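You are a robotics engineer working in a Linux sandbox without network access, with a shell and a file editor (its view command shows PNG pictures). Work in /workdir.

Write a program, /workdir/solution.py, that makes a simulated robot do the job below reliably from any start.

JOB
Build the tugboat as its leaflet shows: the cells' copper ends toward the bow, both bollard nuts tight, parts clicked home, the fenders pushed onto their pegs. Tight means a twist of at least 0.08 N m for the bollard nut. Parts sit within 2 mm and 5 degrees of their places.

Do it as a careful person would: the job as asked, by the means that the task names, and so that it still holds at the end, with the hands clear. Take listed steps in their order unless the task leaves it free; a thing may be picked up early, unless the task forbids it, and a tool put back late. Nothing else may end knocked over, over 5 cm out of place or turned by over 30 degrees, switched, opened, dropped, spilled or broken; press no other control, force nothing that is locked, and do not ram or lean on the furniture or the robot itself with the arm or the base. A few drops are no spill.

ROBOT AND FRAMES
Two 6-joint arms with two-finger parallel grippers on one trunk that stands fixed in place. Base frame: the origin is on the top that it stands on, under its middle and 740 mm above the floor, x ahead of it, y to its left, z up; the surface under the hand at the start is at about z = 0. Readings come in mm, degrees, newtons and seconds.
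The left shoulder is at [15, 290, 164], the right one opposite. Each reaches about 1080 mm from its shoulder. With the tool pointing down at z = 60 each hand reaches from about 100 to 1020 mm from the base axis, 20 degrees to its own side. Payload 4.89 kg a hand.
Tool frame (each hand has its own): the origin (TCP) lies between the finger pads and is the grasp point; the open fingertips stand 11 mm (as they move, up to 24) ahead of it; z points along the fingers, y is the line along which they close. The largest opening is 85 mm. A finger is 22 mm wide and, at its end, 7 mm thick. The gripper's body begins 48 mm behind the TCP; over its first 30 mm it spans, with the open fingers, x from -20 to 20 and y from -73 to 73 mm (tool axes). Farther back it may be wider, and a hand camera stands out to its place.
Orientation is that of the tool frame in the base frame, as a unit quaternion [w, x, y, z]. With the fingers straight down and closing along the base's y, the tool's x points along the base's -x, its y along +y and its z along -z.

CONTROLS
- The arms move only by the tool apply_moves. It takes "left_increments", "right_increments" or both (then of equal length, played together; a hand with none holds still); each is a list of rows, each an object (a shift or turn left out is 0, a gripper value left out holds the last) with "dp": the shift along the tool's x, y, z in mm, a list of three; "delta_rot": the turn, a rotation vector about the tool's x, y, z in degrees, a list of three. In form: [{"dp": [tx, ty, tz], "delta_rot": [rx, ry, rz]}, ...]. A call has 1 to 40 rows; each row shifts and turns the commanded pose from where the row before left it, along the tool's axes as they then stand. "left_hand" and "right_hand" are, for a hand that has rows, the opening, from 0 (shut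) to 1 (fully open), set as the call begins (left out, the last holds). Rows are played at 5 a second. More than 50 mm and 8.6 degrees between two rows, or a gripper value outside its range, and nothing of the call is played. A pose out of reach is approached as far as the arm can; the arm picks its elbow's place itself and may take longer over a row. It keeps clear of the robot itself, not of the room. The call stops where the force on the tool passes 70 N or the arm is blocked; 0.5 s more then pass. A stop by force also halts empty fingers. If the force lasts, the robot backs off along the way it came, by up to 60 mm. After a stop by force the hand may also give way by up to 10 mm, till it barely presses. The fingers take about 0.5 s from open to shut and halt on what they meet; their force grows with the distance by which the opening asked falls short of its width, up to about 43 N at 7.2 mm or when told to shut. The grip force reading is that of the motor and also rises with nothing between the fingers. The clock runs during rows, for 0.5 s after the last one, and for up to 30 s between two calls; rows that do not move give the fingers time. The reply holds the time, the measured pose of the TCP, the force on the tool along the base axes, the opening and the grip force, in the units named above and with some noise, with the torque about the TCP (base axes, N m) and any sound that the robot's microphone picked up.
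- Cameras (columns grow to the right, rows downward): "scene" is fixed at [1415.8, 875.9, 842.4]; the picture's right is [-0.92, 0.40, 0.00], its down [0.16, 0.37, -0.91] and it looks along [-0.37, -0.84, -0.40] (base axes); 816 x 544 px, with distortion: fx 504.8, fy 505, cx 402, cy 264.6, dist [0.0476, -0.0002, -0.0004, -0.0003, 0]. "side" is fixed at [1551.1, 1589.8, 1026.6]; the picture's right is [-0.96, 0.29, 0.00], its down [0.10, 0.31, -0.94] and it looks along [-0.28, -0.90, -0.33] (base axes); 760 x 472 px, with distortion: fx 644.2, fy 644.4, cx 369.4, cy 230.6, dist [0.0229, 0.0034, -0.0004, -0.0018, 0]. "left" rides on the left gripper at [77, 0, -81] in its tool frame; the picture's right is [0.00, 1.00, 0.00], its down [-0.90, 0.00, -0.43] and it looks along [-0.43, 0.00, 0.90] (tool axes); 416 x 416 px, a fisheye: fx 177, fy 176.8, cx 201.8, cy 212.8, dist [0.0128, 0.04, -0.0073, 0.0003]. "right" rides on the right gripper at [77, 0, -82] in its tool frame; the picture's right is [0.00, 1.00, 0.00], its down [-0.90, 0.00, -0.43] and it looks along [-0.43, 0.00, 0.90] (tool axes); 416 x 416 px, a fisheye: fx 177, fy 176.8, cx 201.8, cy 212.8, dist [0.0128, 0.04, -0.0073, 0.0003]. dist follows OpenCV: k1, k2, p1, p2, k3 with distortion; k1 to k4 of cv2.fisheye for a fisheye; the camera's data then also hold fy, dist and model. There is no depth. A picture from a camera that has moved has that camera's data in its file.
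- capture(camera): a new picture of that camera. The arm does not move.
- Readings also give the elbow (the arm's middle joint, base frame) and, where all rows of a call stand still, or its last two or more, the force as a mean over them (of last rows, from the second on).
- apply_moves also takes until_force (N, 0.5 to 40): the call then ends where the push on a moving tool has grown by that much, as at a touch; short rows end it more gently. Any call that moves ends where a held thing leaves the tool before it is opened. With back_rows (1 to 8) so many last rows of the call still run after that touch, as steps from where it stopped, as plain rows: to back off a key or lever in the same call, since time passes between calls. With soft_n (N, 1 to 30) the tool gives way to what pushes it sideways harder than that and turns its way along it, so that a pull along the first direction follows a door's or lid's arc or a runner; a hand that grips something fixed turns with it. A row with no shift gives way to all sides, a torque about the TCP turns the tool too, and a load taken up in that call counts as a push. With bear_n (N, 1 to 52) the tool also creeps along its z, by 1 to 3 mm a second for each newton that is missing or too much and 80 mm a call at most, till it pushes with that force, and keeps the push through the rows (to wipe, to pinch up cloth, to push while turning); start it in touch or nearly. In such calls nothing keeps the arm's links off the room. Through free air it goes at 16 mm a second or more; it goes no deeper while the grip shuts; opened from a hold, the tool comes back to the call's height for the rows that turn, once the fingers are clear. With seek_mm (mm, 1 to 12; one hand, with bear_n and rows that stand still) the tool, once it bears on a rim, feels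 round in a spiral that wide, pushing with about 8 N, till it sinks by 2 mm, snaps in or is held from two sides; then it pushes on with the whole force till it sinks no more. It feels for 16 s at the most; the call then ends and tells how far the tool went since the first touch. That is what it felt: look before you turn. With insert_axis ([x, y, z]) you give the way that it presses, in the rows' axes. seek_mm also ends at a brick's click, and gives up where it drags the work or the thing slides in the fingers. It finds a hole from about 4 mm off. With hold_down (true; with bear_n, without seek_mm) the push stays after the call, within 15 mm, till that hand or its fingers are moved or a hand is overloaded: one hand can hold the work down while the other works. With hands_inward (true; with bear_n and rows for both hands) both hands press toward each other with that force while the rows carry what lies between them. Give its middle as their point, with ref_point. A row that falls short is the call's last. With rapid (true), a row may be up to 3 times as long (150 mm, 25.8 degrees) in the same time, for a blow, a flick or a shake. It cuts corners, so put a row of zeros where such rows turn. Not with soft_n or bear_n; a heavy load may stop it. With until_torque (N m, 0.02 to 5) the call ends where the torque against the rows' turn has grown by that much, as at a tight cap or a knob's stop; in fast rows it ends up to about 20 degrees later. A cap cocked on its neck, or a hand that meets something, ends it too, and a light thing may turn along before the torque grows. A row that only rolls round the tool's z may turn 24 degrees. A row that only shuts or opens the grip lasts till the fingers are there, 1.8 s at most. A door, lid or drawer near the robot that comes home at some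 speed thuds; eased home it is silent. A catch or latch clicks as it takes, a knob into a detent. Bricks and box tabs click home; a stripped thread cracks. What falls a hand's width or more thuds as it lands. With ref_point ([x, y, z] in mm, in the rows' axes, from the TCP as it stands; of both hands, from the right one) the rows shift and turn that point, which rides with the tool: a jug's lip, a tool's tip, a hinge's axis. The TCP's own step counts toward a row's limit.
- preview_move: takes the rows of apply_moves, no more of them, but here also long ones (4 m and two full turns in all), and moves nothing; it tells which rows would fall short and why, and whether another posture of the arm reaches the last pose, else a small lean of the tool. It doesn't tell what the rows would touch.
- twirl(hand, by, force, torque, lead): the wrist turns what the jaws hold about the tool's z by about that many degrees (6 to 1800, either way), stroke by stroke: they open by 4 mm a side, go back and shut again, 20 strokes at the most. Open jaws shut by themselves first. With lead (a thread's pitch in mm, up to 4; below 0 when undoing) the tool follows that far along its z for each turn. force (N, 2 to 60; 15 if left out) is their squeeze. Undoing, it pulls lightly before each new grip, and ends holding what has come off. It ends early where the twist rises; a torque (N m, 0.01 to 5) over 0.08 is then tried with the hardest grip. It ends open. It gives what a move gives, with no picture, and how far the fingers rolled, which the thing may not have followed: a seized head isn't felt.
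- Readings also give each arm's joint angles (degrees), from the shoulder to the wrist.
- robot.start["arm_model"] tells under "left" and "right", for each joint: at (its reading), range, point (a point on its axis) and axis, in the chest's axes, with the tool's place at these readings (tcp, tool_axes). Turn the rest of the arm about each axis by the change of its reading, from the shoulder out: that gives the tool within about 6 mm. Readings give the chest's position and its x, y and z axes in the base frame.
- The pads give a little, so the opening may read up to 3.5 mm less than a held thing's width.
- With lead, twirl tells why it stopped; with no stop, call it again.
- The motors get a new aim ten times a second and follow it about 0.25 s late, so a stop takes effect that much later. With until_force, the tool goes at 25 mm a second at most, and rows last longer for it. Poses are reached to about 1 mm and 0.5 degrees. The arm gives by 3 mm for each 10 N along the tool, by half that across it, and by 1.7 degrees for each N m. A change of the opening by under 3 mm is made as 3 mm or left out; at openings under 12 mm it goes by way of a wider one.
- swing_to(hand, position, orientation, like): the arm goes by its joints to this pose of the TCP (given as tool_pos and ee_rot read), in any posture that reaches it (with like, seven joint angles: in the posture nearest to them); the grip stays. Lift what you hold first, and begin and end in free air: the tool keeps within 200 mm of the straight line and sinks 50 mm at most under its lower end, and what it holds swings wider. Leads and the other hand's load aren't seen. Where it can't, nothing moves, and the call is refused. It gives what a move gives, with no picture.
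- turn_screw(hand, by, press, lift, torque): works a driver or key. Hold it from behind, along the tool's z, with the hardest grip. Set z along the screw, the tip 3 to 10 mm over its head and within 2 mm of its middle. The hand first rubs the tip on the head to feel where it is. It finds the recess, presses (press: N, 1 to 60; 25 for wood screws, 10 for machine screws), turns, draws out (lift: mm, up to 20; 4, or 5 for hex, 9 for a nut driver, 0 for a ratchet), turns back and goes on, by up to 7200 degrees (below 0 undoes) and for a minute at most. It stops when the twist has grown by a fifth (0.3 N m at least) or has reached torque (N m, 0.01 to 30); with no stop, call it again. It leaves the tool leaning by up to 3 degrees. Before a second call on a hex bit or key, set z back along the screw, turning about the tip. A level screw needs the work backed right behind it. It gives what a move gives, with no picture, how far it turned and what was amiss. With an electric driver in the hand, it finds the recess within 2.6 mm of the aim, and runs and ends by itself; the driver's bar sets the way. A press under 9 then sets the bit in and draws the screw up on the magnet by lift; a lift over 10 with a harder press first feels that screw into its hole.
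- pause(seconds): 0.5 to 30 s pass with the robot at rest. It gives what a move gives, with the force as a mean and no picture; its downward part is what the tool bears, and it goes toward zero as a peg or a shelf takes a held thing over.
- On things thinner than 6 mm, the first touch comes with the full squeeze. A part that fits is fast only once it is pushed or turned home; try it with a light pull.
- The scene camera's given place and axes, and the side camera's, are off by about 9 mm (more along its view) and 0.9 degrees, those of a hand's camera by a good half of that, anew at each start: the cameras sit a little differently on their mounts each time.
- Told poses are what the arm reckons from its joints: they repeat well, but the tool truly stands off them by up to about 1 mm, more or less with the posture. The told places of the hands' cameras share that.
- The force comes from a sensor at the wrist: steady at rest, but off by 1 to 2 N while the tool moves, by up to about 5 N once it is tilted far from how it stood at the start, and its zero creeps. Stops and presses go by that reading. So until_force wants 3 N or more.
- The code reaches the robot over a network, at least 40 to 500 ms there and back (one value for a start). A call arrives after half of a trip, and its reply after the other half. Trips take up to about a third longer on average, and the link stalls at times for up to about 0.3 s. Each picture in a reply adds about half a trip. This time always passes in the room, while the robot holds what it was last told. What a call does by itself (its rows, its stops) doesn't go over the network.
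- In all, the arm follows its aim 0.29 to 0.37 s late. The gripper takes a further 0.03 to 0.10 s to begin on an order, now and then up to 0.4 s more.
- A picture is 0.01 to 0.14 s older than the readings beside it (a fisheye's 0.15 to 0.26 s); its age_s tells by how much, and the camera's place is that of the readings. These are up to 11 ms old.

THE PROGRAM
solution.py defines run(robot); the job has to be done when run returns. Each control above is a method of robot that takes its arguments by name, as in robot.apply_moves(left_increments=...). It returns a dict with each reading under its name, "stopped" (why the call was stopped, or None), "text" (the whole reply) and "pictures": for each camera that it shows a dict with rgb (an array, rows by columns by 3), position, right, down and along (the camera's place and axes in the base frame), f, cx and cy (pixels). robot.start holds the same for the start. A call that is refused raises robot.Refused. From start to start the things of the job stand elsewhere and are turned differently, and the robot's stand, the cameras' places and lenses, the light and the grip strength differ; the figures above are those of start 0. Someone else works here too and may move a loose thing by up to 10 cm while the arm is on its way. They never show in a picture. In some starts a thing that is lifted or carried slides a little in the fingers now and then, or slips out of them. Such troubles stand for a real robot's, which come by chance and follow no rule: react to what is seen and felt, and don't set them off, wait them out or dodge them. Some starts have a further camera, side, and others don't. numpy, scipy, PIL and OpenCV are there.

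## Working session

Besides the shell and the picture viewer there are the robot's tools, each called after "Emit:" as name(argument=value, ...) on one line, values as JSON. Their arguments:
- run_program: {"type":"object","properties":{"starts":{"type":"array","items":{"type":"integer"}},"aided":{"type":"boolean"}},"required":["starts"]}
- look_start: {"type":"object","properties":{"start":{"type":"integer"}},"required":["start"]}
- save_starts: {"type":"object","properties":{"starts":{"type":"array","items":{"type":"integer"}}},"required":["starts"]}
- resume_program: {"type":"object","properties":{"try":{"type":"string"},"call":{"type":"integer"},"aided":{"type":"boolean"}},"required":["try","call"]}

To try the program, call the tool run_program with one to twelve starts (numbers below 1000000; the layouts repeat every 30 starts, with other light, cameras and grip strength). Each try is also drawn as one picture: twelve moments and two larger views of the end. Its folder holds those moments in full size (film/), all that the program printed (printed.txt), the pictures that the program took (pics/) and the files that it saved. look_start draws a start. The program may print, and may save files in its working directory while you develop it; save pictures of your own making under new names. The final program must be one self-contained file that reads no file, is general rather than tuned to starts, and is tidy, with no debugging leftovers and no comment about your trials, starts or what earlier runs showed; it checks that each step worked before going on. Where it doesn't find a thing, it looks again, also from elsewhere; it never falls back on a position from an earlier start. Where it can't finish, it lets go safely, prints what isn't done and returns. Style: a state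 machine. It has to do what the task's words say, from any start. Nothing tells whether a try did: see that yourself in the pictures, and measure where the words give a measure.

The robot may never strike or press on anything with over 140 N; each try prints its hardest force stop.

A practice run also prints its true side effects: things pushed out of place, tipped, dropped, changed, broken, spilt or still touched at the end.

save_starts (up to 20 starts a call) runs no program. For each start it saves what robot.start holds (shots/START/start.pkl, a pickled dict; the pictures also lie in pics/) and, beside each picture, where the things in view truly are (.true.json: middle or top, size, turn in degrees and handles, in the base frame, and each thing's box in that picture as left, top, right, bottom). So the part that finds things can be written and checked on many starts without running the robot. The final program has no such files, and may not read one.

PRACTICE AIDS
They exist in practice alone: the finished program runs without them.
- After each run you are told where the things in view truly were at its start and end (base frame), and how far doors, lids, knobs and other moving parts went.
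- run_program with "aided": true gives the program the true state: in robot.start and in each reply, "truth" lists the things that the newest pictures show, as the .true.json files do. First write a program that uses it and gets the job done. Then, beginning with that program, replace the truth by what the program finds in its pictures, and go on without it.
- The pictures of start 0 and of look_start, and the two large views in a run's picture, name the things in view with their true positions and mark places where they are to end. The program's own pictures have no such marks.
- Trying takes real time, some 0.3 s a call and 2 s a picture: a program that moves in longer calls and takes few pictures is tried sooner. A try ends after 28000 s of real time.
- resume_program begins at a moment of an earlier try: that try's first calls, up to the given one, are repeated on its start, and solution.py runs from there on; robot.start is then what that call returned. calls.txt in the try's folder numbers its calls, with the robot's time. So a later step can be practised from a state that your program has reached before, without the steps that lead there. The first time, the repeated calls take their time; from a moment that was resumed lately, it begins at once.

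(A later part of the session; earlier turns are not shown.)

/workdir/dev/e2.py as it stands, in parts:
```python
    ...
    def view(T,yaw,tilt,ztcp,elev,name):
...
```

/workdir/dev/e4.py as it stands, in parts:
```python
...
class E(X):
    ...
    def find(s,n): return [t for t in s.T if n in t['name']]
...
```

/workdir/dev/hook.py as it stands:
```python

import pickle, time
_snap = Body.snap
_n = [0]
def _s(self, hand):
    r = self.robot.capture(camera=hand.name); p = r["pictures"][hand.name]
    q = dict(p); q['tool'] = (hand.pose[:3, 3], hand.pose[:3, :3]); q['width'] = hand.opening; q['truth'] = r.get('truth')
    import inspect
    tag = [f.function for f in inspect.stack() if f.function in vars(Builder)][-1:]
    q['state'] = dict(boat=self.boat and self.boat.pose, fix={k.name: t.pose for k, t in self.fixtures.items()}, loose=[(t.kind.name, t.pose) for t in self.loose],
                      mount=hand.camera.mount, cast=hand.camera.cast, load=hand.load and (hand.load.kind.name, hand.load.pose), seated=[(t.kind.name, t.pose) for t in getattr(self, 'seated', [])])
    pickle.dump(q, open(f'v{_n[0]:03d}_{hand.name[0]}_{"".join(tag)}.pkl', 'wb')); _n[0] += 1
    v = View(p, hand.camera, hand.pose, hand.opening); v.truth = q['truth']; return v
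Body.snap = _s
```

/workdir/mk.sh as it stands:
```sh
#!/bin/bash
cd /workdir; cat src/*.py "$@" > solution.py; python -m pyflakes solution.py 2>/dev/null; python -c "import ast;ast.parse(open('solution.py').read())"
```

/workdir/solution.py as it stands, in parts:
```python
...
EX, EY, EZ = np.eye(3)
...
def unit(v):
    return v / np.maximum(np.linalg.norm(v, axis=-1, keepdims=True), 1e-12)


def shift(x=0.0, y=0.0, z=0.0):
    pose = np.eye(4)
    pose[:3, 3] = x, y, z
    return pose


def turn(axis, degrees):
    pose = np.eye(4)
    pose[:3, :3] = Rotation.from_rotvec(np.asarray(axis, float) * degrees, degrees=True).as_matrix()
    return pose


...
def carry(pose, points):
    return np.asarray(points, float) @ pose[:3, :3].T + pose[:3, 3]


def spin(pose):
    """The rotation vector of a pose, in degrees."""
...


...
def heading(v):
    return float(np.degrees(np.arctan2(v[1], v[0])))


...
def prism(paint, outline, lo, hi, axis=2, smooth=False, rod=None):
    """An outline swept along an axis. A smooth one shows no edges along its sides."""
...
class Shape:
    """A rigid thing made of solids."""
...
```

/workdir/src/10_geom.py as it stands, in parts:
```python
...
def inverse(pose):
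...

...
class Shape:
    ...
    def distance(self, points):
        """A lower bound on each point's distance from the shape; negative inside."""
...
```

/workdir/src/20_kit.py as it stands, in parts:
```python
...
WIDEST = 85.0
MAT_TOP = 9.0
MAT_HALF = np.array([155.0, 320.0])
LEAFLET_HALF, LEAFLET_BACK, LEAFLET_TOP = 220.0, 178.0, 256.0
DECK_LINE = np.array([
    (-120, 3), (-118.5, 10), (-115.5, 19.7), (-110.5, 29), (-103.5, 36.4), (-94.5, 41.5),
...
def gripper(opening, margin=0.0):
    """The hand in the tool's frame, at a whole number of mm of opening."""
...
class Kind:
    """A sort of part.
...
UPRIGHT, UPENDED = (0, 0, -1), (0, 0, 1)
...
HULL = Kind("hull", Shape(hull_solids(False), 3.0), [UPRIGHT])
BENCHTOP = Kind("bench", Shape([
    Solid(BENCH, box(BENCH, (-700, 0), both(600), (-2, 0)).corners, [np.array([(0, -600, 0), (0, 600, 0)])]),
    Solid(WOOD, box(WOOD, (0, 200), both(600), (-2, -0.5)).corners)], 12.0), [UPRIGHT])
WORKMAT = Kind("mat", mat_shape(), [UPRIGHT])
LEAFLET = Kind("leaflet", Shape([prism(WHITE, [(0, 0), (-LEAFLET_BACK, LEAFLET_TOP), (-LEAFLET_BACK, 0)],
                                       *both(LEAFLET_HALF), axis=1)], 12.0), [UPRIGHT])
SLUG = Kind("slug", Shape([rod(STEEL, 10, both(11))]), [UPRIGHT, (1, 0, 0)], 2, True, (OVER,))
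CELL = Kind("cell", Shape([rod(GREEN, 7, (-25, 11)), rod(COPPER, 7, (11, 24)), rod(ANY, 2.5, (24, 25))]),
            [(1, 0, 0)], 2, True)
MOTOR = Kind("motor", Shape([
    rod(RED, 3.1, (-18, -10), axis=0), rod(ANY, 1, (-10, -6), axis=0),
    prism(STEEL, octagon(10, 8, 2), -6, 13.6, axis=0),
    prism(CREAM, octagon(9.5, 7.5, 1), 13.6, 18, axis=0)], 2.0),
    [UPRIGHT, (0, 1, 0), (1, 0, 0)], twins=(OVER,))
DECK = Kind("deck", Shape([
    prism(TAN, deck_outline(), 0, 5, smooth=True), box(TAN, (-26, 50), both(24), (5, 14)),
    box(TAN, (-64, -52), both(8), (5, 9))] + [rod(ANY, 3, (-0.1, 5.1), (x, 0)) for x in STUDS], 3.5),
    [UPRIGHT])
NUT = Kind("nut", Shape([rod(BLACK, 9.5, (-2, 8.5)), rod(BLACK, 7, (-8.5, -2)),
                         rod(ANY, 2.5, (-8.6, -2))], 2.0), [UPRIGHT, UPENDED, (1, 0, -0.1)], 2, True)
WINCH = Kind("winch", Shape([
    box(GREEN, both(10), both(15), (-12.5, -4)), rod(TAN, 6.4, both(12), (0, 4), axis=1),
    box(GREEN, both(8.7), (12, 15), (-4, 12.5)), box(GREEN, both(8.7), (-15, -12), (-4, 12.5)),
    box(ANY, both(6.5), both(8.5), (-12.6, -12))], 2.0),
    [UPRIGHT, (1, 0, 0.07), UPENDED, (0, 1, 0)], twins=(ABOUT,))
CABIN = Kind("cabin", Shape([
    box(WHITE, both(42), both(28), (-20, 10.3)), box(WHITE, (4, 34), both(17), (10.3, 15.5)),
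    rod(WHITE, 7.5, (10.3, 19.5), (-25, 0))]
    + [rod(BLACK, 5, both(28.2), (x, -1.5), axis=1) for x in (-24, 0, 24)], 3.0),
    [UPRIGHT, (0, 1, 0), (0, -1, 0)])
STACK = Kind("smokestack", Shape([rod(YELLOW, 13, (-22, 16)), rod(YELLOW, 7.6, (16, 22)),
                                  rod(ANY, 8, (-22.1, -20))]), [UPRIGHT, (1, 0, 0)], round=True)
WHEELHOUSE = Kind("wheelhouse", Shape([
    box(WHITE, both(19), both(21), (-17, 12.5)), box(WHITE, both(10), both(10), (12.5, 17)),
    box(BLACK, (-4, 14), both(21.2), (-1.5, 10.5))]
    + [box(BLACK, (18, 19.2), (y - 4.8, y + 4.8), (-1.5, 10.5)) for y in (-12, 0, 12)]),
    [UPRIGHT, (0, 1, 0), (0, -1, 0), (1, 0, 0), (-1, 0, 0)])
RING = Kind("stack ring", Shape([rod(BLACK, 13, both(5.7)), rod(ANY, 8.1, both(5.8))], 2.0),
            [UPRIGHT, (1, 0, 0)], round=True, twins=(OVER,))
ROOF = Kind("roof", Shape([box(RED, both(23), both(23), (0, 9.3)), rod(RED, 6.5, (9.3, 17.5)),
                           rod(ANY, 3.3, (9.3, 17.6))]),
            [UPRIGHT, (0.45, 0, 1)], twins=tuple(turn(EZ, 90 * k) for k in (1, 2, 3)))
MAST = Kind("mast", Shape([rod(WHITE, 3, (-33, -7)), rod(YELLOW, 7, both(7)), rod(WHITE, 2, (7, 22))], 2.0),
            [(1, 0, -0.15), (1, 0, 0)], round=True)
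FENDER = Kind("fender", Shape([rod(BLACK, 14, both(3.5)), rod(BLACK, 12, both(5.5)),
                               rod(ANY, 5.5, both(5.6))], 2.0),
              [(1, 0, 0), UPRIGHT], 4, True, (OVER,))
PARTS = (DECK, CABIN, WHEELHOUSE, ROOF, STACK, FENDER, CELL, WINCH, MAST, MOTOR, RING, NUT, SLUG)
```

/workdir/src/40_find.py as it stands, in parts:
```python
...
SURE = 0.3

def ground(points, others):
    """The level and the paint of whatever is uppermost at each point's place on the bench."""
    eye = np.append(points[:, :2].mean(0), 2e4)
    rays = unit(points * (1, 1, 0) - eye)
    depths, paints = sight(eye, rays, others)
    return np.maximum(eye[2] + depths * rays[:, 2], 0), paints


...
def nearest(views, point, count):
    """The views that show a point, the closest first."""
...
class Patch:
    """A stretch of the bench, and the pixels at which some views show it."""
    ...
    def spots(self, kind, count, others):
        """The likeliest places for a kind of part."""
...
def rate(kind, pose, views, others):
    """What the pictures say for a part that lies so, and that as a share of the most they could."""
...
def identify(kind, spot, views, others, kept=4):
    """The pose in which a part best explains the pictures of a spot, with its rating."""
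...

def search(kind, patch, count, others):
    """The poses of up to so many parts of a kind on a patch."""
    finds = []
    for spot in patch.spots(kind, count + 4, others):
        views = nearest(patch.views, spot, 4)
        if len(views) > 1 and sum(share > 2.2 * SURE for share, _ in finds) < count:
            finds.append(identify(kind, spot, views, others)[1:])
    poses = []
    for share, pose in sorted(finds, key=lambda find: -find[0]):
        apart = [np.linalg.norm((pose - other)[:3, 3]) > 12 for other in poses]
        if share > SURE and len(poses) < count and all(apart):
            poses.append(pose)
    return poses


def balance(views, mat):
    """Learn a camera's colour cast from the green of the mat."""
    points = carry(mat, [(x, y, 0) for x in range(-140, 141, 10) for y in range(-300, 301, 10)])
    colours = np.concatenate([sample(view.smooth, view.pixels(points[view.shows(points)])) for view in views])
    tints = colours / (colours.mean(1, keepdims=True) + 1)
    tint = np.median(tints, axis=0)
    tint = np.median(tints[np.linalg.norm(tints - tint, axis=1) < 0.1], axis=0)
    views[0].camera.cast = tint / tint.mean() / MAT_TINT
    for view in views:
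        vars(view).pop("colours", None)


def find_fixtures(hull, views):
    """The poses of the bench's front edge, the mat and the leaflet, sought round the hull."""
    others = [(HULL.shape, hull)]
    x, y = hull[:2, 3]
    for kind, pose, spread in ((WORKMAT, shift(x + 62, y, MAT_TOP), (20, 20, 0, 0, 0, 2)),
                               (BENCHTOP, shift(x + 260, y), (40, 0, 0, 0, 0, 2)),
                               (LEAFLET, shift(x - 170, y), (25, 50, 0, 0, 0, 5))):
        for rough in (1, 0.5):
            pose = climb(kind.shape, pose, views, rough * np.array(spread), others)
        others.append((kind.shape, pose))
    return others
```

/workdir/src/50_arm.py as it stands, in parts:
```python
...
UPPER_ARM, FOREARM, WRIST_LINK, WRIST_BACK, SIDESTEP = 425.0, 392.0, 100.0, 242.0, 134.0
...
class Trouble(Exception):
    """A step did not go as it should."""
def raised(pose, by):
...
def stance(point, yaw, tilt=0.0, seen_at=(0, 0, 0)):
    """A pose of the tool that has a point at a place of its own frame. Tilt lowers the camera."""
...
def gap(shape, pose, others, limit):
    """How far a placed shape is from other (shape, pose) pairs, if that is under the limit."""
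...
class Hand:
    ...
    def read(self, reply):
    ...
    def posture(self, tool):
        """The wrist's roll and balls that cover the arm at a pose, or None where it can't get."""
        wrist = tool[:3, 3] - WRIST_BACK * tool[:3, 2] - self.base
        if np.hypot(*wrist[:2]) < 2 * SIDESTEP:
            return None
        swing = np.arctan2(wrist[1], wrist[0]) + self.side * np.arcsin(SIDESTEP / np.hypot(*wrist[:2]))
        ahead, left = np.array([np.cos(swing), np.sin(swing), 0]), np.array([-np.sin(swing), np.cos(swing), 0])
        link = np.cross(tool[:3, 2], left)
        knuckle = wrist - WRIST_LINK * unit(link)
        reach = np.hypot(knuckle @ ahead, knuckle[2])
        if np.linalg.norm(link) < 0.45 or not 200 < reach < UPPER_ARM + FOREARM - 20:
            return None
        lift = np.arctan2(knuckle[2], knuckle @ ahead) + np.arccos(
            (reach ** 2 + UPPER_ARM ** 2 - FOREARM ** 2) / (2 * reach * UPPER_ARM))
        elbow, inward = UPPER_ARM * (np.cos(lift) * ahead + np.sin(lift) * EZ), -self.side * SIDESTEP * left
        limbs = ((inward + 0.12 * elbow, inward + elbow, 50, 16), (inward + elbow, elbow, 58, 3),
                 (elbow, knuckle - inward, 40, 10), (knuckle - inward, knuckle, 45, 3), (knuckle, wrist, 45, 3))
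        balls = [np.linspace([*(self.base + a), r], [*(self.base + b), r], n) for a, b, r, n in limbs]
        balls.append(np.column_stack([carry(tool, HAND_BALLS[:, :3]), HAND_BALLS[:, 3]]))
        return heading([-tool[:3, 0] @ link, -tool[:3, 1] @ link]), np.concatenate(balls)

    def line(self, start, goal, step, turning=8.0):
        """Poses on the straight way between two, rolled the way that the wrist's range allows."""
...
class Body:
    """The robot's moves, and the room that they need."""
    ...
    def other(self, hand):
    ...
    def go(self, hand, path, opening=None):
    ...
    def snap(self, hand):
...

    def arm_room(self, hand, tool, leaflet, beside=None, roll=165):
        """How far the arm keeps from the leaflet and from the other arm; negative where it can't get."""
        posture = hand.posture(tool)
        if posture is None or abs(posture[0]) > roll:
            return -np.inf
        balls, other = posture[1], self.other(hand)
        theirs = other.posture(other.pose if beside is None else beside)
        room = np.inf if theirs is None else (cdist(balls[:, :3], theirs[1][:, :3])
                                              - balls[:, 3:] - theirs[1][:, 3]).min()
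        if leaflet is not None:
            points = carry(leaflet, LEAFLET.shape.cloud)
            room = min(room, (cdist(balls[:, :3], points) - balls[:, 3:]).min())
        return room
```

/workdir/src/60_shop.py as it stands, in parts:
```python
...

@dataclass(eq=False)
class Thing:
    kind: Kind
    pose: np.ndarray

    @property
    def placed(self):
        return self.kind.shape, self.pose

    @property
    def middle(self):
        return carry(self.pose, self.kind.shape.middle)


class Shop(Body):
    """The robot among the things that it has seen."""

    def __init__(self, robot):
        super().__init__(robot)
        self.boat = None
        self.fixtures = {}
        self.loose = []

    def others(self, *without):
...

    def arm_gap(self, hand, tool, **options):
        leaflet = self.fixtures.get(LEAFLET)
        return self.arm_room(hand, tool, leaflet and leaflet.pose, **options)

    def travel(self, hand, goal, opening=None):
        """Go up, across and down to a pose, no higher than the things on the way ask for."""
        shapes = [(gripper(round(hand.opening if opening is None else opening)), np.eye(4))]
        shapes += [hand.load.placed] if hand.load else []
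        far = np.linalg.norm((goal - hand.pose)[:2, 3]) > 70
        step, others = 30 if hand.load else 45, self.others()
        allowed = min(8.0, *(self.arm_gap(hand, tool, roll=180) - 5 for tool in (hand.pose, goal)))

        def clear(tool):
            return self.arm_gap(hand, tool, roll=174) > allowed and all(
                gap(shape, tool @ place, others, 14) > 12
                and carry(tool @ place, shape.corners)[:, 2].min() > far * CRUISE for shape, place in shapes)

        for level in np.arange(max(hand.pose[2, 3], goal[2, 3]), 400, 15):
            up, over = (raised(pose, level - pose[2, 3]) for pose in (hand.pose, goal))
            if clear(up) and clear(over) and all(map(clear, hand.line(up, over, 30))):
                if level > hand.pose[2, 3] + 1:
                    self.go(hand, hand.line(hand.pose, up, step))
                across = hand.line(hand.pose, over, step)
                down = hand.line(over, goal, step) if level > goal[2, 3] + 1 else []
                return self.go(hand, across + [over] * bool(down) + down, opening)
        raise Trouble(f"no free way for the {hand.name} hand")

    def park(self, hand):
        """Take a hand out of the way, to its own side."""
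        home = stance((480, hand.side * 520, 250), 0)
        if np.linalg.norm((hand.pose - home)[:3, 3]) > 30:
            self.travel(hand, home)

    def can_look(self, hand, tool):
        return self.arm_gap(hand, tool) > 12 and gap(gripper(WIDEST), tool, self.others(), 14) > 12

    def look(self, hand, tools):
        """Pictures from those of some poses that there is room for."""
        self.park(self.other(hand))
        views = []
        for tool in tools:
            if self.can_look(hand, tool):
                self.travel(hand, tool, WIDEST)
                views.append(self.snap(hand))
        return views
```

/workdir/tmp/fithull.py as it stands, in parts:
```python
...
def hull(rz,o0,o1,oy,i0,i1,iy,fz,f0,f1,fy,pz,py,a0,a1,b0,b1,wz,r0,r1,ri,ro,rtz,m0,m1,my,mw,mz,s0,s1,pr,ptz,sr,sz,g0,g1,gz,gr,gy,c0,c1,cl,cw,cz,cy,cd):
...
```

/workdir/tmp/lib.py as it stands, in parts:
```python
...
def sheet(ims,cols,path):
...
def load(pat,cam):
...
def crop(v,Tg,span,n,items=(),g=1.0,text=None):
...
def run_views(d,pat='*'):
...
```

View /workdir/tmp/a.png

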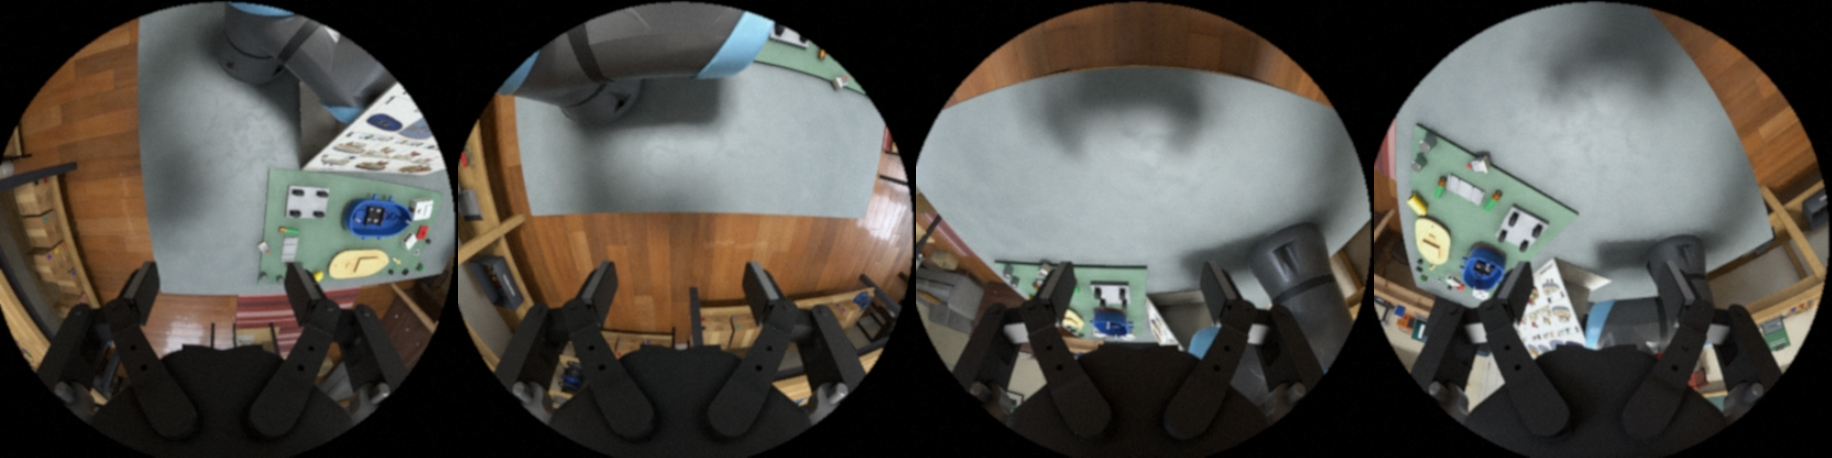

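```bash
cd /workdir && sed -n 64p runs/004_start13/printed.txt | cut -c300-420
python - <<'E'
s=open('src/20_kit.py').read()
s=s.replace("LEAFLET_HALF, LEAFLET_BACK, LEAFLET_TOP = 220.0, 178.0, 256.0\n","")
a=s.index('LEAFLET = Kind(');b=s.index('SLUG = Kind')
s=s[:a]+'''LEAFLET = Kind("leaflet", Shape([prism(WHITE, [(0, 5), (-148.5, 262), (-151.5, 260), (-3, 3)], -210, 210, axis=1)],
                                10.0), [UPRIGHT])
'''+s[b:]
open('src/20_kit.py','w').write(s)
s=open('src/40_find.py').read()
s=s.replace("(LEAFLET, shift(x - 170, y), (25, 50, 0, 0, 0, 5))","(LEAFLET, shift(x - 135, y / 2), (20, 50, 0, 0, 0, 4))")
s=s.replace("for rough in (1, 0.5):","for rough in (1, 1, 0.4):")
open('src/40_find.py','w').write(s)

s=open('src/50_arm.py').read()
s=s.replace('''        elbow, inward = UPPER_ARM * (np.cos(lift) * ahead + np.sin(lift) * EZ), -self.side * SIDESTEP * left
        limbs = ((inward + 0.12 * elbow, inward + elbow, 50, 16), (inward + elbow, elbow, 58, 3),
                 (elbow, knuckle - inward, 40, 10), (knuckle - inward, knuckle, 45, 3), (knuckle, wrist, 45, 3))
''','''        elbow, inward = UPPER_ARM * (np.cos(lift) * ahead + np.sin(lift) * EZ), -self.side * SIDESTEP * left
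        limbs = ((0.7 * inward, 1.18 * inward, 60, 3), (1.03 * inward, 1.03 * inward + elbow, 51, 18),
                 (1.1 * inward + elbow, elbow, 58, 3), (elbow, knuckle - inward, 40, 10),
                 (knuckle - 1.1 * inward, knuckle, 45, 4), (knuckle, wrist, 45, 3))
''')
a=s.index('    def arm_room(')
s=s[:a].rstrip()+'\n'
open('src/50_arm.py','w').write(s)

s=open('src/60_shop.py').read()
a=s.index('    def arm_gap(');b=s.index('    def travel(')
s=s[:a]+'''    def arm_gap(self, hand, tool, roll=165):
        """How far the arm keeps from the leaflet at a pose; minus infinity where it can't get."""
        posture = hand.posture(tool)
        if posture is None or abs(posture[0]) > roll:
            return -np.inf
        if LEAFLET not in self.fixtures:
            return np.inf
        points = carry(self.fixtures[LEAFLET].pose, LEAFLET.shape.cloud)
        return (cdist(posture[1][:, :3], points) - posture[1][:, 3:]).min()

    def apart(self, hand, tool, theirs):
        """How far the arms keep from each other with their tools at these poses."""
        postures = hand.posture(tool), self.other(hand).posture(theirs)
        if None in postures:
            return np.inf
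        (_, a), (_, b) = postures
        return (cdist(a[:, :3], b[:, :3]) - a[:, 3:] - b[:, 3]).min()

'''+s[b:]
s=s.replace('''        allowed = min(8.0, *(self.arm_gap(hand, tool, roll=180) - 5 for tool in (hand.pose, goal)))

        def clear(tool):
            return self.arm_gap(hand, tool, roll=174) > allowed and all(
''','''        allowed = min(5.0, *(self.arm_gap(hand, tool, 180) - 3 for tool in (hand.pose, goal)))

        def clear(tool):
            return self.arm_gap(hand, tool, 174) > allowed and self.apart(hand, tool, self.other(hand).pose) > 8 and all(
''')
s=s.replace("for level in np.arange(max(hand.pose[2, 3], goal[2, 3]), 400, 15):","for level in max(hand.pose[2, 3], goal[2, 3]) + np.arange(0, 300, 15):")
a=s.index('    def park(')
s=s[:a]+'''    def park(self, hand):
        """Take a hand out of the way, as far to its own side as the leaflet allows."""
        homes = [stance((x, hand.side * y, z), 0) for x, y, z in (
            (480, 500, 300), (500, 440, 380), (520, 390, 460), (540, 350, 520), (540, 310, 540))]
        if all(np.linalg.norm((hand.pose - home)[:3, 3]) > 10 for home in homes) or self.arm_gap(hand, hand.pose) < 5:
            self.travel(hand, max(homes, key=lambda home: min(self.arm_gap(hand, home), 20)))

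    def vantage(self, hand, point, tool):
        """A pose to look at a point from: the one given, or that leant so as to clear the leaflet."""
        leans = [turn(EZ, 0)] + [turn(axis, by) for by in (10, 20, 30)
                                 for axis in (-EY, hand.side * EX, unit(hand.side * EX - EY))]
        for lean in leans:
            leant = shift(*point) @ lean @ shift(*-point) @ tool
            if self.arm_gap(hand, leant) > 6 and gap(gripper(WIDEST), leant, self.others(), 14) > 12:
                return leant
        return None

    def look(self, hand, aims):
        """Pictures from such poses as there is room for. An aim holds the arguments of stance."""
        self.park(self.other(hand))
        views = []
        for aim in aims:
            tool = self.vantage(hand, np.array(aim[0], float), stance(*aim))
            if tool is not None:
                self.travel(hand, tool, WIDEST)
                views.append(self.snap(hand))
        return views
'''
open('src/60_shop.py','w').write(s)
E
cat > src/80_states.py <<'E'

# ---------------------------------------------------------------------------------------------
# The state machine
# ---------------------------------------------------------------------------------------------


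class Builder(Shop):
    """Each state is a method that does one step, checks it and returns the next state."""

    def wake(self):
        for hand in self.hands:
            self.go(hand, hand.line(hand.pose, raised(hand.pose, max(340 - hand.pose[2, 3], 1)), 45))
        for hand in sorted(self.hands, key=lambda hand: -hand.side * hand.pose[1, 3]):
            self.travel(hand, stance((500, hand.side * 240, 340), 0), WIDEST)
        return self.find_hull

    def find_hull(self):
        """Find the hull and the things round it roughly, from high up."""
        for x in (0, 60, -50):
            self.wide = []
            for hand in self.hands:
                for place, tilt in (((540 + x, hand.side * 180, 260), 0), ((440 + x, hand.side * 240, 300), -30)):
                    self.travel(hand, stance(place, 0, tilt))
                    self.wide.append(self.snap(hand))
            for views in (self.wide[:2], self.wide[2:]):
                for pose in search(HULL, Patch(views, (500, 0), (250, 400), []), 1, []):
                    self.boat = Thing(HULL, shift(*pose[:2, 3], MAT_TOP) @ turn(EZ, heading(pose[:2, 0])))
                    self.note_fixtures()
                    return self.calibrate
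        raise Trouble("the hull is nowhere to be seen")

    def note_fixtures(self):
        for hand in self.hands:
            balance([view for view in self.wide if view.camera is hand.camera], shift(*self.boat.pose[:3, 3] + 62 * EX))
        found = find_fixtures(self.boat.pose, self.wide)[1:]
        self.fixtures = {kind: Thing(kind, pose) for kind, (_, pose) in zip((WORKMAT, BENCHTOP, LEAFLET), found)}

    def calibrate(self):
        """Learn how each camera sits on its hand, from views all round the hull."""
        for hand in self.hands:
            point = self.boat.pose[:3, 3] + 30 * EZ
            views = self.look(hand, [(point, -hand.side * yaw, tilt, seen_at) for yaw, tilt, seen_at in (
                (-80, 0, (30, 0, 85)), (0, 20, (10, 30, 95)), (0, -20, (50, -40, 105)), (90, 0, (0, 0, 80)),
                (80, 10, (80, 40, 95)), (130, -20, (20, -30, 90)), (170, 15, (60, 0, 110)))])
            if len(views) < 4:
                raise Trouble("there is no room to look at the hull")
            self.boat.pose = calibrate(HULL.shape, self.boat.pose, views)
            if rate(HULL, self.boat.pose, views, [])[1] < 0.5:
                raise Trouble("the views of the hull do not agree")
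            self.wide += views[-1:]
        self.note_fixtures()
        return self.survey

    def survey(self):
        """Look the whole bench over for the parts that are not yet known."""
        x, y = self.fixtures[WORKMAT].pose[:2, 3]
        views = []
        for hand in sorted(self.hands, key=lambda hand: abs(hand.pose[1, 3])):
            views += self.look(hand, [((x + dx * way, y + hand.side * dy, 0), 0, 0, (77, 0, 130))
                                      for dy, way in ((100, 1), (240, -1), (370, 1)) for dx in (-125, 0, 125)])
        self.views = views
        for hand in self.hands:
            self.park(hand)
        return None


def run(robot):
    builder = Builder(robot)
    state = builder.wake
    while state:
        state = state()
    print({k.name: (np.round(t.pose[:2, 3]).tolist(), round(spin(t.pose)[2], 1)) for k, t in builder.fixtures.items()}, len(builder.views))
E
cat >> dev/hook.py <<'E'
_note = Body.note
def _nt(self, r):
    x = [k + ' ' + str(v) for k, v in r.items() if 'leant' in k]
    if x: print('LEANT', x, r['clock'], r['left_tool_pos'], r['right_tool_pos'])
    self.clock = r['clock']
    return _note(self, r)
Body.note = _nt
E
./mk.sh dev/hook.py; python - <<'E'
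import pickle
for i in range(30):
    import json,glob
    f=glob.glob(f'/workdir/shots/{i}/pics/*scene*.true.json')[0];t=json.load(open(f));t=t if isinstance(t,list) else t.get('things',t)
    d=[x for x in t if 'deck' in x['name']][0]
    print(i,[v for k,v in d.items() if k in('centre','middle')],end='; ')
E
```

```text
75 N': '', 'hardest press of base, trunk or arm so far': '71 N', 'stops so far': 1, 'stopped in row 12 (right hand)': 'th
0 [[610.0, -110.0, 26.0]]; 1 [[610.0, -110.0, 26.0]]; 2 [[610.0, -110.0, 26.0]]; 3 [[610.0, -10.0, 26.0]]; 4 [[610.0, -110.0, 26.0]]; 5 [[610.0, -10.0, 26.0]]; 6 [[610.0, -110.0, 26.0]]; 7 [[610.0, 40.0, 26.0]]; 8 [[610.0, -110.0, 26.0]]; 9 [[610.0, -110.0, 26.0]]; 10 [[610.0, -10.0, 26.0]]; 11 [[610.0, -110.0, 26.0]]; 12 [[610.0, -60.0, 26.0]]; 13 [[610.0, -10.0, 26.0]]; 14 [[610.0, -10.0, 26.0]]; 15 [[560.0, -60.0, 26.0]]; 16 [[610.0, -10.0, 26.0]]; 17 [[610.0, -10.0, 26.0]]; 18 [[610.0, -110.0, 26.0]]; 19 [[610.0, -110.0, 26.0]]; 20 [[610.0, -10.0, 26.0]]; 21 [[610.0, -110.0, 26.0]]; 22 [[610.0, -110.0, 26.0]]; 23 [[610.0, -60.0, 26.0]]; 24 [[610.0, 40.0, 26.0]]; 25 [[610.0, -110.0, 26.0]]; 26 [[610.0, -60.0, 26.0]]; 27 [[560.0, -60.0, 26.0]]; 28 [[560.0, -60.0, 26.0]]; 29 [[610.0, -60.0, 26.0]]; 
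```

Emit:
run_program(starts=[1,6,15,27,11], aided=true)

```text
start 1: the program ran to its end; ended at 158 s after 93 calls; force stops 0; side effects: none; picture: runs/010_start1/film.png
truly, at the start (base frame, mm): ballast slug middle [597.0, -255.0, 20.0], turned -109.0 degrees; ballast slug middle [646.0, -346.0, 20.0], turned -98.0 degrees; tugboat deck middle [610.0, -110.0, 26.0], turned 90.0 degrees; tire fender middle [459.0, -366.0, 27.0], turned 90.0 degrees; tire fender middle [459.0, -306.0, 27.0], turned 90.0 degrees; tire fender middle [411.0, -366.0, 27.0], turned 90.0 degrees; tire fender middle [411.0, -306.0, 27.0], turned 90.0 degrees; boat motor middle [456.0, -427.0, 17.0], turned -179.0 degrees; green cell middle [657.0, -289.0, 16.0], turned 36.0 degrees; green cell middle [705.0, -419.0, 7.0], turned -79.0 degrees; bollard nut middle [510.0, 120.0, 18.0], turned -150.0 degrees; bollard nut middle [558.0, 207.0, 18.0], turned 150.0 degrees; tugboat cabin middle [353.0, 169.0, 27.0], turned 156.0 degrees; tow winch middle [706.0, -204.0, 13.0], turned -2.0 degrees; wheelhouse middle [508.0, 62.0, 26.0], turned 90.0 degrees; smokestack middle [585.0, 53.0, 31.0], turned 90.0 degrees
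truly, at the end (base frame, mm): ballast slug middle [597.0, -255.0, 20.0], turned -109.0 degrees; ballast slug middle [646.0, -346.0, 20.0], turned -98.0 degrees; tugboat deck middle [610.0, -110.0, 26.0], turned 90.0 degrees; tire fender middle [459.0, -366.0, 27.0], turned 90.0 degrees; tire fender middle [459.0, -306.0, 27.0], turned 90.0 degrees; tire fender middle [411.0, -366.0, 27.0], turned 90.0 degrees; tire fender middle [411.0, -306.0, 27.0], turned 90.0 degrees; boat motor middle [456.0, -427.0, 17.0], turned -179.0 degrees; green cell middle [657.0, -289.0, 16.0], turned 36.0 degrees; green cell middle [705.0, -419.0, 7.0], turned -79.0 degrees; bollard nut middle [510.0, 120.0, 18.0], turned -150.0 degrees; bollard nut middle [558.0, 207.0, 18.0], turned 150.0 degrees; tugboat cabin middle [353.0, 169.0, 27.0], turned 156.0 degrees; tow winch middle [706.0, -204.0, 13.0], turned -2.0 degrees; wheelhouse middle [508.0, 62.0, 26.0], turned 90.0 degrees; smokestack middle [585.0, 53.0, 31.0], turned 90.0 degrees
{'mat': ([519.0, -111.0], np.float64(-0.1)), 'bench': ([718.0, -110.0], np.float64(0.1)), 'leaflet': ([312.0, -127.0], np.float64(-6.1))} 17

start 6: the program ran to its end; ended at 146 s after 94 calls; force stops 0; side effects: none; picture: runs/010_start6/film.png
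truly, at the start (base frame, mm): ballast slug middle [515.0, -255.0, 20.0], turned -6.0 degrees; ballast slug middle [597.0, -264.0, 20.0], turned -133.0 degrees; tugboat deck middle [610.0, -110.0, 26.0], turned 90.0 degrees; tire fender middle [459.0, -366.0, 27.0], turned 90.0 degrees; tire fender middle [459.0, -306.0, 27.0], turned 90.0 degrees; tire fender middle [411.0, -366.0, 27.0], turned 90.0 degrees; tire fender middle [411.0, -306.0, 27.0], turned 90.0 degrees; boat motor middle [693.0, -282.0, 10.0], turned -167.0 degrees; green cell middle [599.0, -319.0, 16.0], turned -138.0 degrees; green cell middle [592.0, -439.0, 7.0], turned -1.0 degrees; bollard nut middle [495.0, 257.0, 9.0], turned 61.0 degrees; bollard nut middle [574.0, 202.0, 18.0], turned 8.0 degrees; tugboat cabin middle [350.0, 171.0, 27.0], turned 15.0 degrees; tow winch middle [684.0, 64.0, 14.0], turned -47.0 degrees; wheelhouse middle [452.0, 206.0, 26.0], turned -96.0 degrees; smokestack middle [505.0, 49.0, 22.0], turned -9.0 degrees
truly, at the end (base frame, mm): ballast slug middle [515.0, -255.0, 20.0], turned -6.0 degrees; ballast slug middle [597.0, -264.0, 20.0], turned -133.0 degrees; tugboat deck middle [610.0, -110.0, 26.0], turned 90.0 degrees; tire fender middle [459.0, -366.0, 27.0], turned 90.0 degrees; tire fender middle [459.0, -306.0, 27.0], turned 90.0 degrees; tire fender middle [411.0, -366.0, 27.0], turned 90.0 degrees; tire fender middle [411.0, -306.0, 27.0], turned 90.0 degrees; boat motor middle [693.0, -282.0, 10.0], turned -167.0 degrees; green cell middle [599.0, -319.0, 16.0], turned -138.0 degrees; green cell middle [592.0, -439.0, 7.0], turned -1.0 degrees; bollard nut middle [495.0, 257.0, 9.0], turned 61.0 degrees; bollard nut middle [574.0, 202.0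, 18.0], turned 8.0 degrees; tugboat cabin middle [350.0, 171.0, 27.0], turned 15.0 degrees; tow winch middle [684.0, 64.0, 14.0], turned -47.0 degrees; wheelhouse middle [452.0, 206.0, 26.0], turned -96.0 degrees; smokestack middle [505.0, 49.0, 22.0], turned -9.0 degrees
{'mat': ([520.0, -111.0], np.float64(-0.1)), 'bench': ([720.0, -109.0], np.float64(-0.0)), 'leaflet': ([334.0, -101.0], np.float64(4.3))} 18

start 15: the program ran to its end; ended at 138 s after 93 calls; force stops 0; side effects: none; picture: runs/010_start15/film.png
truly, at the start (base frame, mm): ballast slug middle [600.0, -322.0, 20.0], turned 90.0 degrees; ballast slug middle [588.0, -369.0, 20.0], turned -49.0 degrees; tugboat deck middle [560.0, -60.0, 26.0], turned 90.0 degrees; tire fender middle [409.0, -316.0, 27.0], turned 90.0 degrees; tire fender middle [409.0, -256.0, 27.0], turned 90.0 degrees; tire fender middle [361.0, -316.0, 27.0], turned 90.0 degrees; tire fender middle [361.0, -256.0, 27.0], turned 90.0 degrees; boat motor middle [502.0, -376.0, 17.0], turned -142.0 degrees; green cell middle [557.0, -289.0, 16.0], turned -96.0 degrees; green cell middle [458.0, -322.0, 16.0], turned -99.0 degrees; bollard nut middle [490.0, 249.0, 18.0], turned 17.0 degrees; bollard nut middle [607.0, 100.0, 18.0], turned -161.0 degrees; tugboat cabin middle [375.0, 118.0, 29.0], turned 98.0 degrees; tow winch middle [607.0, 286.0, 13.0], turned 72.0 degrees; wheelhouse middle [480.0, 112.0, 26.0], turned -126.0 degrees; smokestack middle [598.0, -212.0, 22.0], turned 162.0 degrees
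truly, at the end (base frame, mm): ballast slug middle [600.0, -322.0, 20.0], turned 90.0 degrees; ballast slug middle [588.0, -369.0, 20.0], turned -49.0 degrees; tugboat deck middle [560.0, -60.0, 26.0], turned 90.0 degrees; tire fender middle [409.0, -316.0, 27.0], turned 90.0 degrees; tire fender middle [409.0, -256.0, 27.0], turned 90.0 degrees; tire fender middle [361.0, -316.0, 27.0], turned 90.0 degrees; tire fender middle [361.0, -256.0, 27.0], turned 90.0 degrees; boat motor middle [502.0, -376.0, 17.0], turned -142.0 degrees; green cell middle [557.0, -289.0, 16.0], turned -96.0 degrees; green cell middle [458.0, -322.0, 16.0], turned -99.0 degrees; bollard nut middle [490.0, 249.0, 18.0], turned 17.0 degrees; bollard nut middle [607.0, 100.0, 18.0], turned -161.0 degrees; tugboat cabin middle [375.0, 118.0, 29.0], turned 98.0 degrees; tow winch middle [607.0, 286.0, 13.0], turned 72.0 degrees; wheelhouse middle [480.0, 112.0, 26.0], turned -126.0 degrees; smokestack middle [598.0, -212.0, 22.0], turned 162.0 degrees
{'mat': ([470.0, -61.0], np.float64(-0.1)), 'bench': ([670.0, -58.0], np.float64(0.2)), 'leaflet': ([267.0, -107.0], np.float64(0.5))} 17

start 27: the program ran to its end; ended at 178 s after 94 calls; force stops 0; side effects: none; picture: runs/010_start27/film.png
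truly, at the start (base frame, mm): ballast slug middle [622.0, -348.0, 20.0], turned 76.0 degrees; ballast slug middle [523.0, -372.0, 20.0], turned 120.0 degrees; tugboat deck middle [560.0, -60.0, 26.0], turned 90.0 degrees; tire fender middle [409.0, -316.0, 27.0], turned 90.0 degrees; tire fender middle [409.0, -256.0, 27.0], turned 90.0 degrees; tire fender middle [361.0, -316.0, 27.0], turned 90.0 degrees; tire fender middle [361.0, -256.0, 27.0], turned 90.0 degrees; boat motor middle [472.0, -370.0, 17.0], turned 114.0 degrees; green cell middle [614.0, -291.0, 16.0], turned 25.0 degrees; green cell middle [552.0, -214.0, 16.0], turned -151.0 degrees; bollard nut middle [517.0, 171.0, 18.0], turned -86.0 degrees; bollard nut middle [540.0, 252.0, 18.0], turned -12.0 degrees; tugboat cabin middle [363.0, 124.0, 29.0], turned 166.0 degrees; tow winch middle [595.0, 242.0, 19.0], turned -2.0 degrees; wheelhouse middle [400.0, 258.0, 26.0], turned -89.0 degrees; smokestack middle [563.0, 149.0, 22.0], turned -165.0 degrees
truly, at the end (base frame, mm): ballast slug middle [622.0, -348.0, 20.0], turned 76.0 degrees; ballast slug middle [523.0, -372.0, 20.0], turned 120.0 degrees; tugboat deck middle [560.0, -60.0, 26.0], turned 90.0 degrees; tire fender middle [409.0, -316.0, 27.0], turned 90.0 degrees; tire fender middle [409.0, -256.0, 27.0], turned 90.0 degrees; tire fender middle [361.0, -316.0, 27.0], turned 90.0 degrees; tire fender middle [361.0, -256.0, 27.0], turned 90.0 degrees; boat motor middle [472.0, -370.0, 17.0], turned 114.0 degrees; green cell middle [614.0, -291.0, 16.0], turned 25.0 degrees; green cell middle [552.0, -214.0, 16.0], turned -151.0 degrees; bollard nut middle [517.0, 171.0, 18.0], turned -86.0 degrees; bollard nut middle [540.0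, 252.0, 18.0], turned -12.0 degrees; tugboat cabin middle [363.0, 124.0, 29.0], turned 166.0 degrees; tow winch middle [595.0, 242.0, 19.0], turned -2.0 degrees; wheelhouse middle [400.0, 258.0, 26.0], turned -89.0 degrees; smokestack middle [563.0, 149.0, 22.0], turned -165.0 degrees
{'mat': ([470.0, -61.0], np.float64(-0.2)), 'bench': ([670.0, -60.0], np.float64(-0.0)), 'leaflet': ([262.0, -35.0], np.float64(1.2))} 17

start 11: the program ran to its end; ended at 145 s after 96 calls; force stops 0; side effects: none; picture: runs/010_start11/film.png
truly, at the start (base frame, mm): ballast slug middle [666.0, -401.0, 20.0], turned -151.0 degrees; ballast slug middle [503.0, -283.0, 20.0], turned -176.0 degrees; tugboat deck middle [610.0, -110.0, 26.0], turned 90.0 degrees; tire fender middle [459.0, -366.0, 27.0], turned 90.0 degrees; tire fender middle [459.0, -306.0, 27.0], turned 90.0 degrees; tire fender middle [411.0, -366.0, 27.0], turned 90.0 degrees; tire fender middle [411.0, -306.0, 27.0], turned 90.0 degrees; boat motor middle [599.0, -441.0, 12.0], turned 45.0 degrees; green cell middle [426.0, -490.0, 7.0], turned -169.0 degrees; green cell middle [525.0, -329.0, 16.0], turned 174.0 degrees; bollard nut middle [635.0, 163.0, 18.0], turned -32.0 degrees; bollard nut middle [603.0, 230.0, 9.0], turned 164.0 degrees; tugboat cabin middle [349.0, 149.0, 27.0], turned -5.0 degrees; tow winch middle [585.0, 54.0, 19.0], turned -29.0 degrees; wheelhouse middle [503.0, 205.0, 26.0], turned -95.0 degrees; smokestack middle [527.0, 41.0, 22.0], turned -152.0 degrees
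truly, at the end (base frame, mm): ballast slug middle [666.0, -401.0, 20.0], turned -151.0 degrees; ballast slug middle [503.0, -283.0, 20.0], turned -176.0 degrees; tugboat deck middle [610.0, -110.0, 26.0], turned 90.0 degrees; tire fender middle [459.0, -366.0, 27.0], turned 90.0 degrees; tire fender middle [459.0, -306.0, 27.0], turned 90.0 degrees; tire fender middle [411.0, -366.0, 27.0], turned 90.0 degrees; tire fender middle [411.0, -306.0, 27.0], turned 90.0 degrees; boat motor middle [599.0, -441.0, 12.0], turned 45.0 degrees; green cell middle [426.0, -490.0, 7.0], turned -169.0 degrees; green cell middle [525.0, -327.0, 16.0], turned 174.0 degrees; bollard nut middle [635.0, 163.0, 18.0], turned -32.0 degrees; bollard nut middle [603.0, 230.0, 9.0], turned 164.0 degrees; tugboat cabin middle [349.0, 149.0, 27.0], turned -5.0 degrees; tow winch middle [585.0, 54.0, 19.0], turned -29.0 degrees; wheelhouse middle [503.0, 205.0, 26.0], turned -95.0 degrees; smokestack middle [527.0, 39.0, 22.0], turned -92.0 degrees
{'mat': ([520.0, -112.0], np.float64(-0.1)), 'bench': ([719.0, -111.0], np.float64(-0.0)), 'leaflet': ([332.0, -151.0], np.float64(-3.2))} 18
```

```bash
cd /workdir && python - <<'E'
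s=open('src/40_find.py').read()
a=s.index('def search(');b=s.index('def balance(')
s=s[:a]+'''def search(wanted, patch, others):
    """Things on a patch, up to the wanted number of each kind. Kinds that look alike compete."""
    finds = []
    for kind, count in wanted.items():
        sure = 0
        for spot in patch.spots(kind, count + 3, others):
            views = nearest(patch.views, spot, 4)
            if len(views) > 1 and sure < count:
                _, share, pose = identify(kind, spot, views, others)
                sure += share > 2.3 * SURE
                finds.append((share, Thing(kind, pose)))
    things = []
    for share, thing in sorted(finds, key=lambda find: -find[0]):
        room = sum(other.kind is thing.kind for other in things) < wanted[thing.kind]
        if share > SURE and room and not any(thing.overlaps(other) for other in things):
            things.append(thing)
    return things


def take_stock(wanted, patch, others):
    """Search group by group, so that each find explains its part of the pictures away."""
    things = []
    for group in ALIKE:
        known = others + [thing.placed for thing in things]
        things += search({kind: wanted[kind] for kind in group if wanted.get(kind)}, patch, known)
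    return things


'''+s[b:]
s=s.replace('''def ground(points''','''@dataclass(eq=False)
class Thing:
    kind: Kind
    pose: np.ndarray

    @property
    def placed(self):
        return self.kind.shape, self.pose

    @property
    def middle(self):
        return carry(self.pose, self.kind.shape.middle)

    def overlaps(self, other):
        return any(a.kind.shape.distance(carry(inverse(a.pose), b.middle[None]))[0] < 2
                   for a, b in ((self, other), (other, self)))


def ground(points''',1)
open('src/40_find.py','w').write(s)
s=open('src/60_shop.py').read()
a=s.index('@dataclass');b=s.index('class Shop')
s=s[:a]+s[b:]
open('src/60_shop.py','w').write(s)
s=open('src/20_kit.py').read()
s=s.replace("PARTS = (DECK, CABIN, WHEELHOUSE, ROOF, STACK, FENDER, CELL, WINCH, MAST, MOTOR, RING, NUT, SLUG)","""ALIKE = ((DECK,), (CABIN,), (ROOF,), (STACK,), (WHEELHOUSE,), (CELL, WINCH), (MAST,),
         (FENDER, RING, NUT, MOTOR, SLUG))""")
open('src/20_kit.py','w').write(s)
E
cat > tmp/det.py <<'E'
exec(open('tmp/lib.py').read())
PARTS=[k for g in ALIKE for k in g];KN={k.name:k for k in PARTS+[WORKMAT,BENCHTOP,LEAFLET]}
def work(d):
    t0=time.time();V=run_views(d,'*survey')[:18];st=V[-1].state
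    tr=list({(t['name'],tuple(t['centre'])):t for v in V for t in v.truth or []}.values())
    others=[(HULL.shape,st['boat'])]+[(KN[k].shape,p) for k,p in st['fix'].items()]
    patch=Patch(V,st['fix']['mat'][:2,3]+[10,0],(200,480),others);ims=[];out=[]
    T=take_stock({k:k.count for k in PARTS},patch,others)
    for k in PARTS:
        P=[t for t in T if t.kind is k]
        for t in P:
            m=t.middle;vs=nearest(V,m,4);sc=rate(k,t.pose,vs,others)
            c=[x for x in tr if x['name'].endswith(k.name)]
            e=min(np.linalg.norm(x['centre']-m) for x in c) if c else 0
            out.append(f"{k.name[:6]} {sc[1]:.2f}"+(f" e{e:.0f}" if e>2.5 else ''))
            if k not in(DECK,FENDER): ims.append(np.vstack([crop(vs[0],m,2.8*k.shape.radius,110,[t.placed] if i else [],text=None if i else f'{k.name[:6]} {sc[1]:.2f}') for i in(0,1)]))
        if len(P)<k.count: out.append(f'MISSING {k.name}')
    print(d,round(time.time()-t0),'; '.join(out),flush=True)
    while len(ims)<14: ims.append(ims[0]*0)
    return np.hstack(ims)
from multiprocessing import Pool
cv2.setNumThreads(1)
with Pool(2) as p: sheet(p.map(work,sys.argv[1:],1),1,'tmp/a.png')
E
export OMP_NUM_THREADS=1 OPENBLAS_NUM_THREADS=1; python tmp/det.py 010_start{1,6,15,27,11} 008_start0
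```

```text
010_start1 29 deck 0.90; cabin 0.67; roof 0.87; smokes 0.88; wheelh 0.78; cell 0.80; cell 0.78; winch 0.59; mast 0.72; fender 0.89; fender 0.89; fender 0.84; fender 0.74; MISSING stack ring; nut 0.58; MISSING nut; motor 0.56; slug 0.70; slug 0.61
010_start6 35 deck 0.61; cabin 0.64; roof 0.65; smokes 0.78; wheelh 0.71; cell 0.76; cell 0.71; winch 0.72; MISSING mast; fender 0.87; fender 0.79; fender 0.78; MISSING fender; stack  0.75; nut 0.65; nut 0.50 e593; MISSING motor; slug 0.59; slug 0.56
010_start15 25 deck 0.80; cabin 0.77; roof 0.93; smokes 0.88; wheelh 0.74; cell 0.77; cell 0.74; winch 0.58; mast 0.77; fender 0.80; fender 0.72; fender 0.70; fender 0.67; stack  0.72; nut 0.52; MISSING nut; motor 0.40; slug 0.58 e582; slug 0.46
010_start27 24 deck 0.87; cabin 0.80; roof 0.73; smokes 0.93; wheelh 0.71; cell 0.81; cell 0.78; winch 0.72; mast 0.69; fender 0.78; fender 0.77; fender 0.76; fender 0.73; MISSING stack ring; nut 0.64; nut 0.62; motor 0.58; slug 0.50 e440; slug 0.43
010_start11 26 deck 0.66; cabin 0.69; roof 0.92; smokes 0.87; wheelh 0.77; cell 0.83; cell 0.73; winch 0.70; mast 0.70; fender 0.87; fender 0.86; fender 0.82; fender 0.80; MISSING stack ring; nut 0.69; MISSING nut; motor 0.47; slug 0.63; slug 0.52
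008_start0 21 deck 0.94 e3; cabin 0.85; roof 0.93; smokes 0.88; wheelh 0.83; cell 0.73; cell 0.72; winch 0.70; mast 0.69; fender 0.83; fender 0.81; fender 0.80 e3; fender 0.77; MISSING stack ring; nut 0.76; nut 0.61; motor 0.31; slug 0.63; slug 0.53
```

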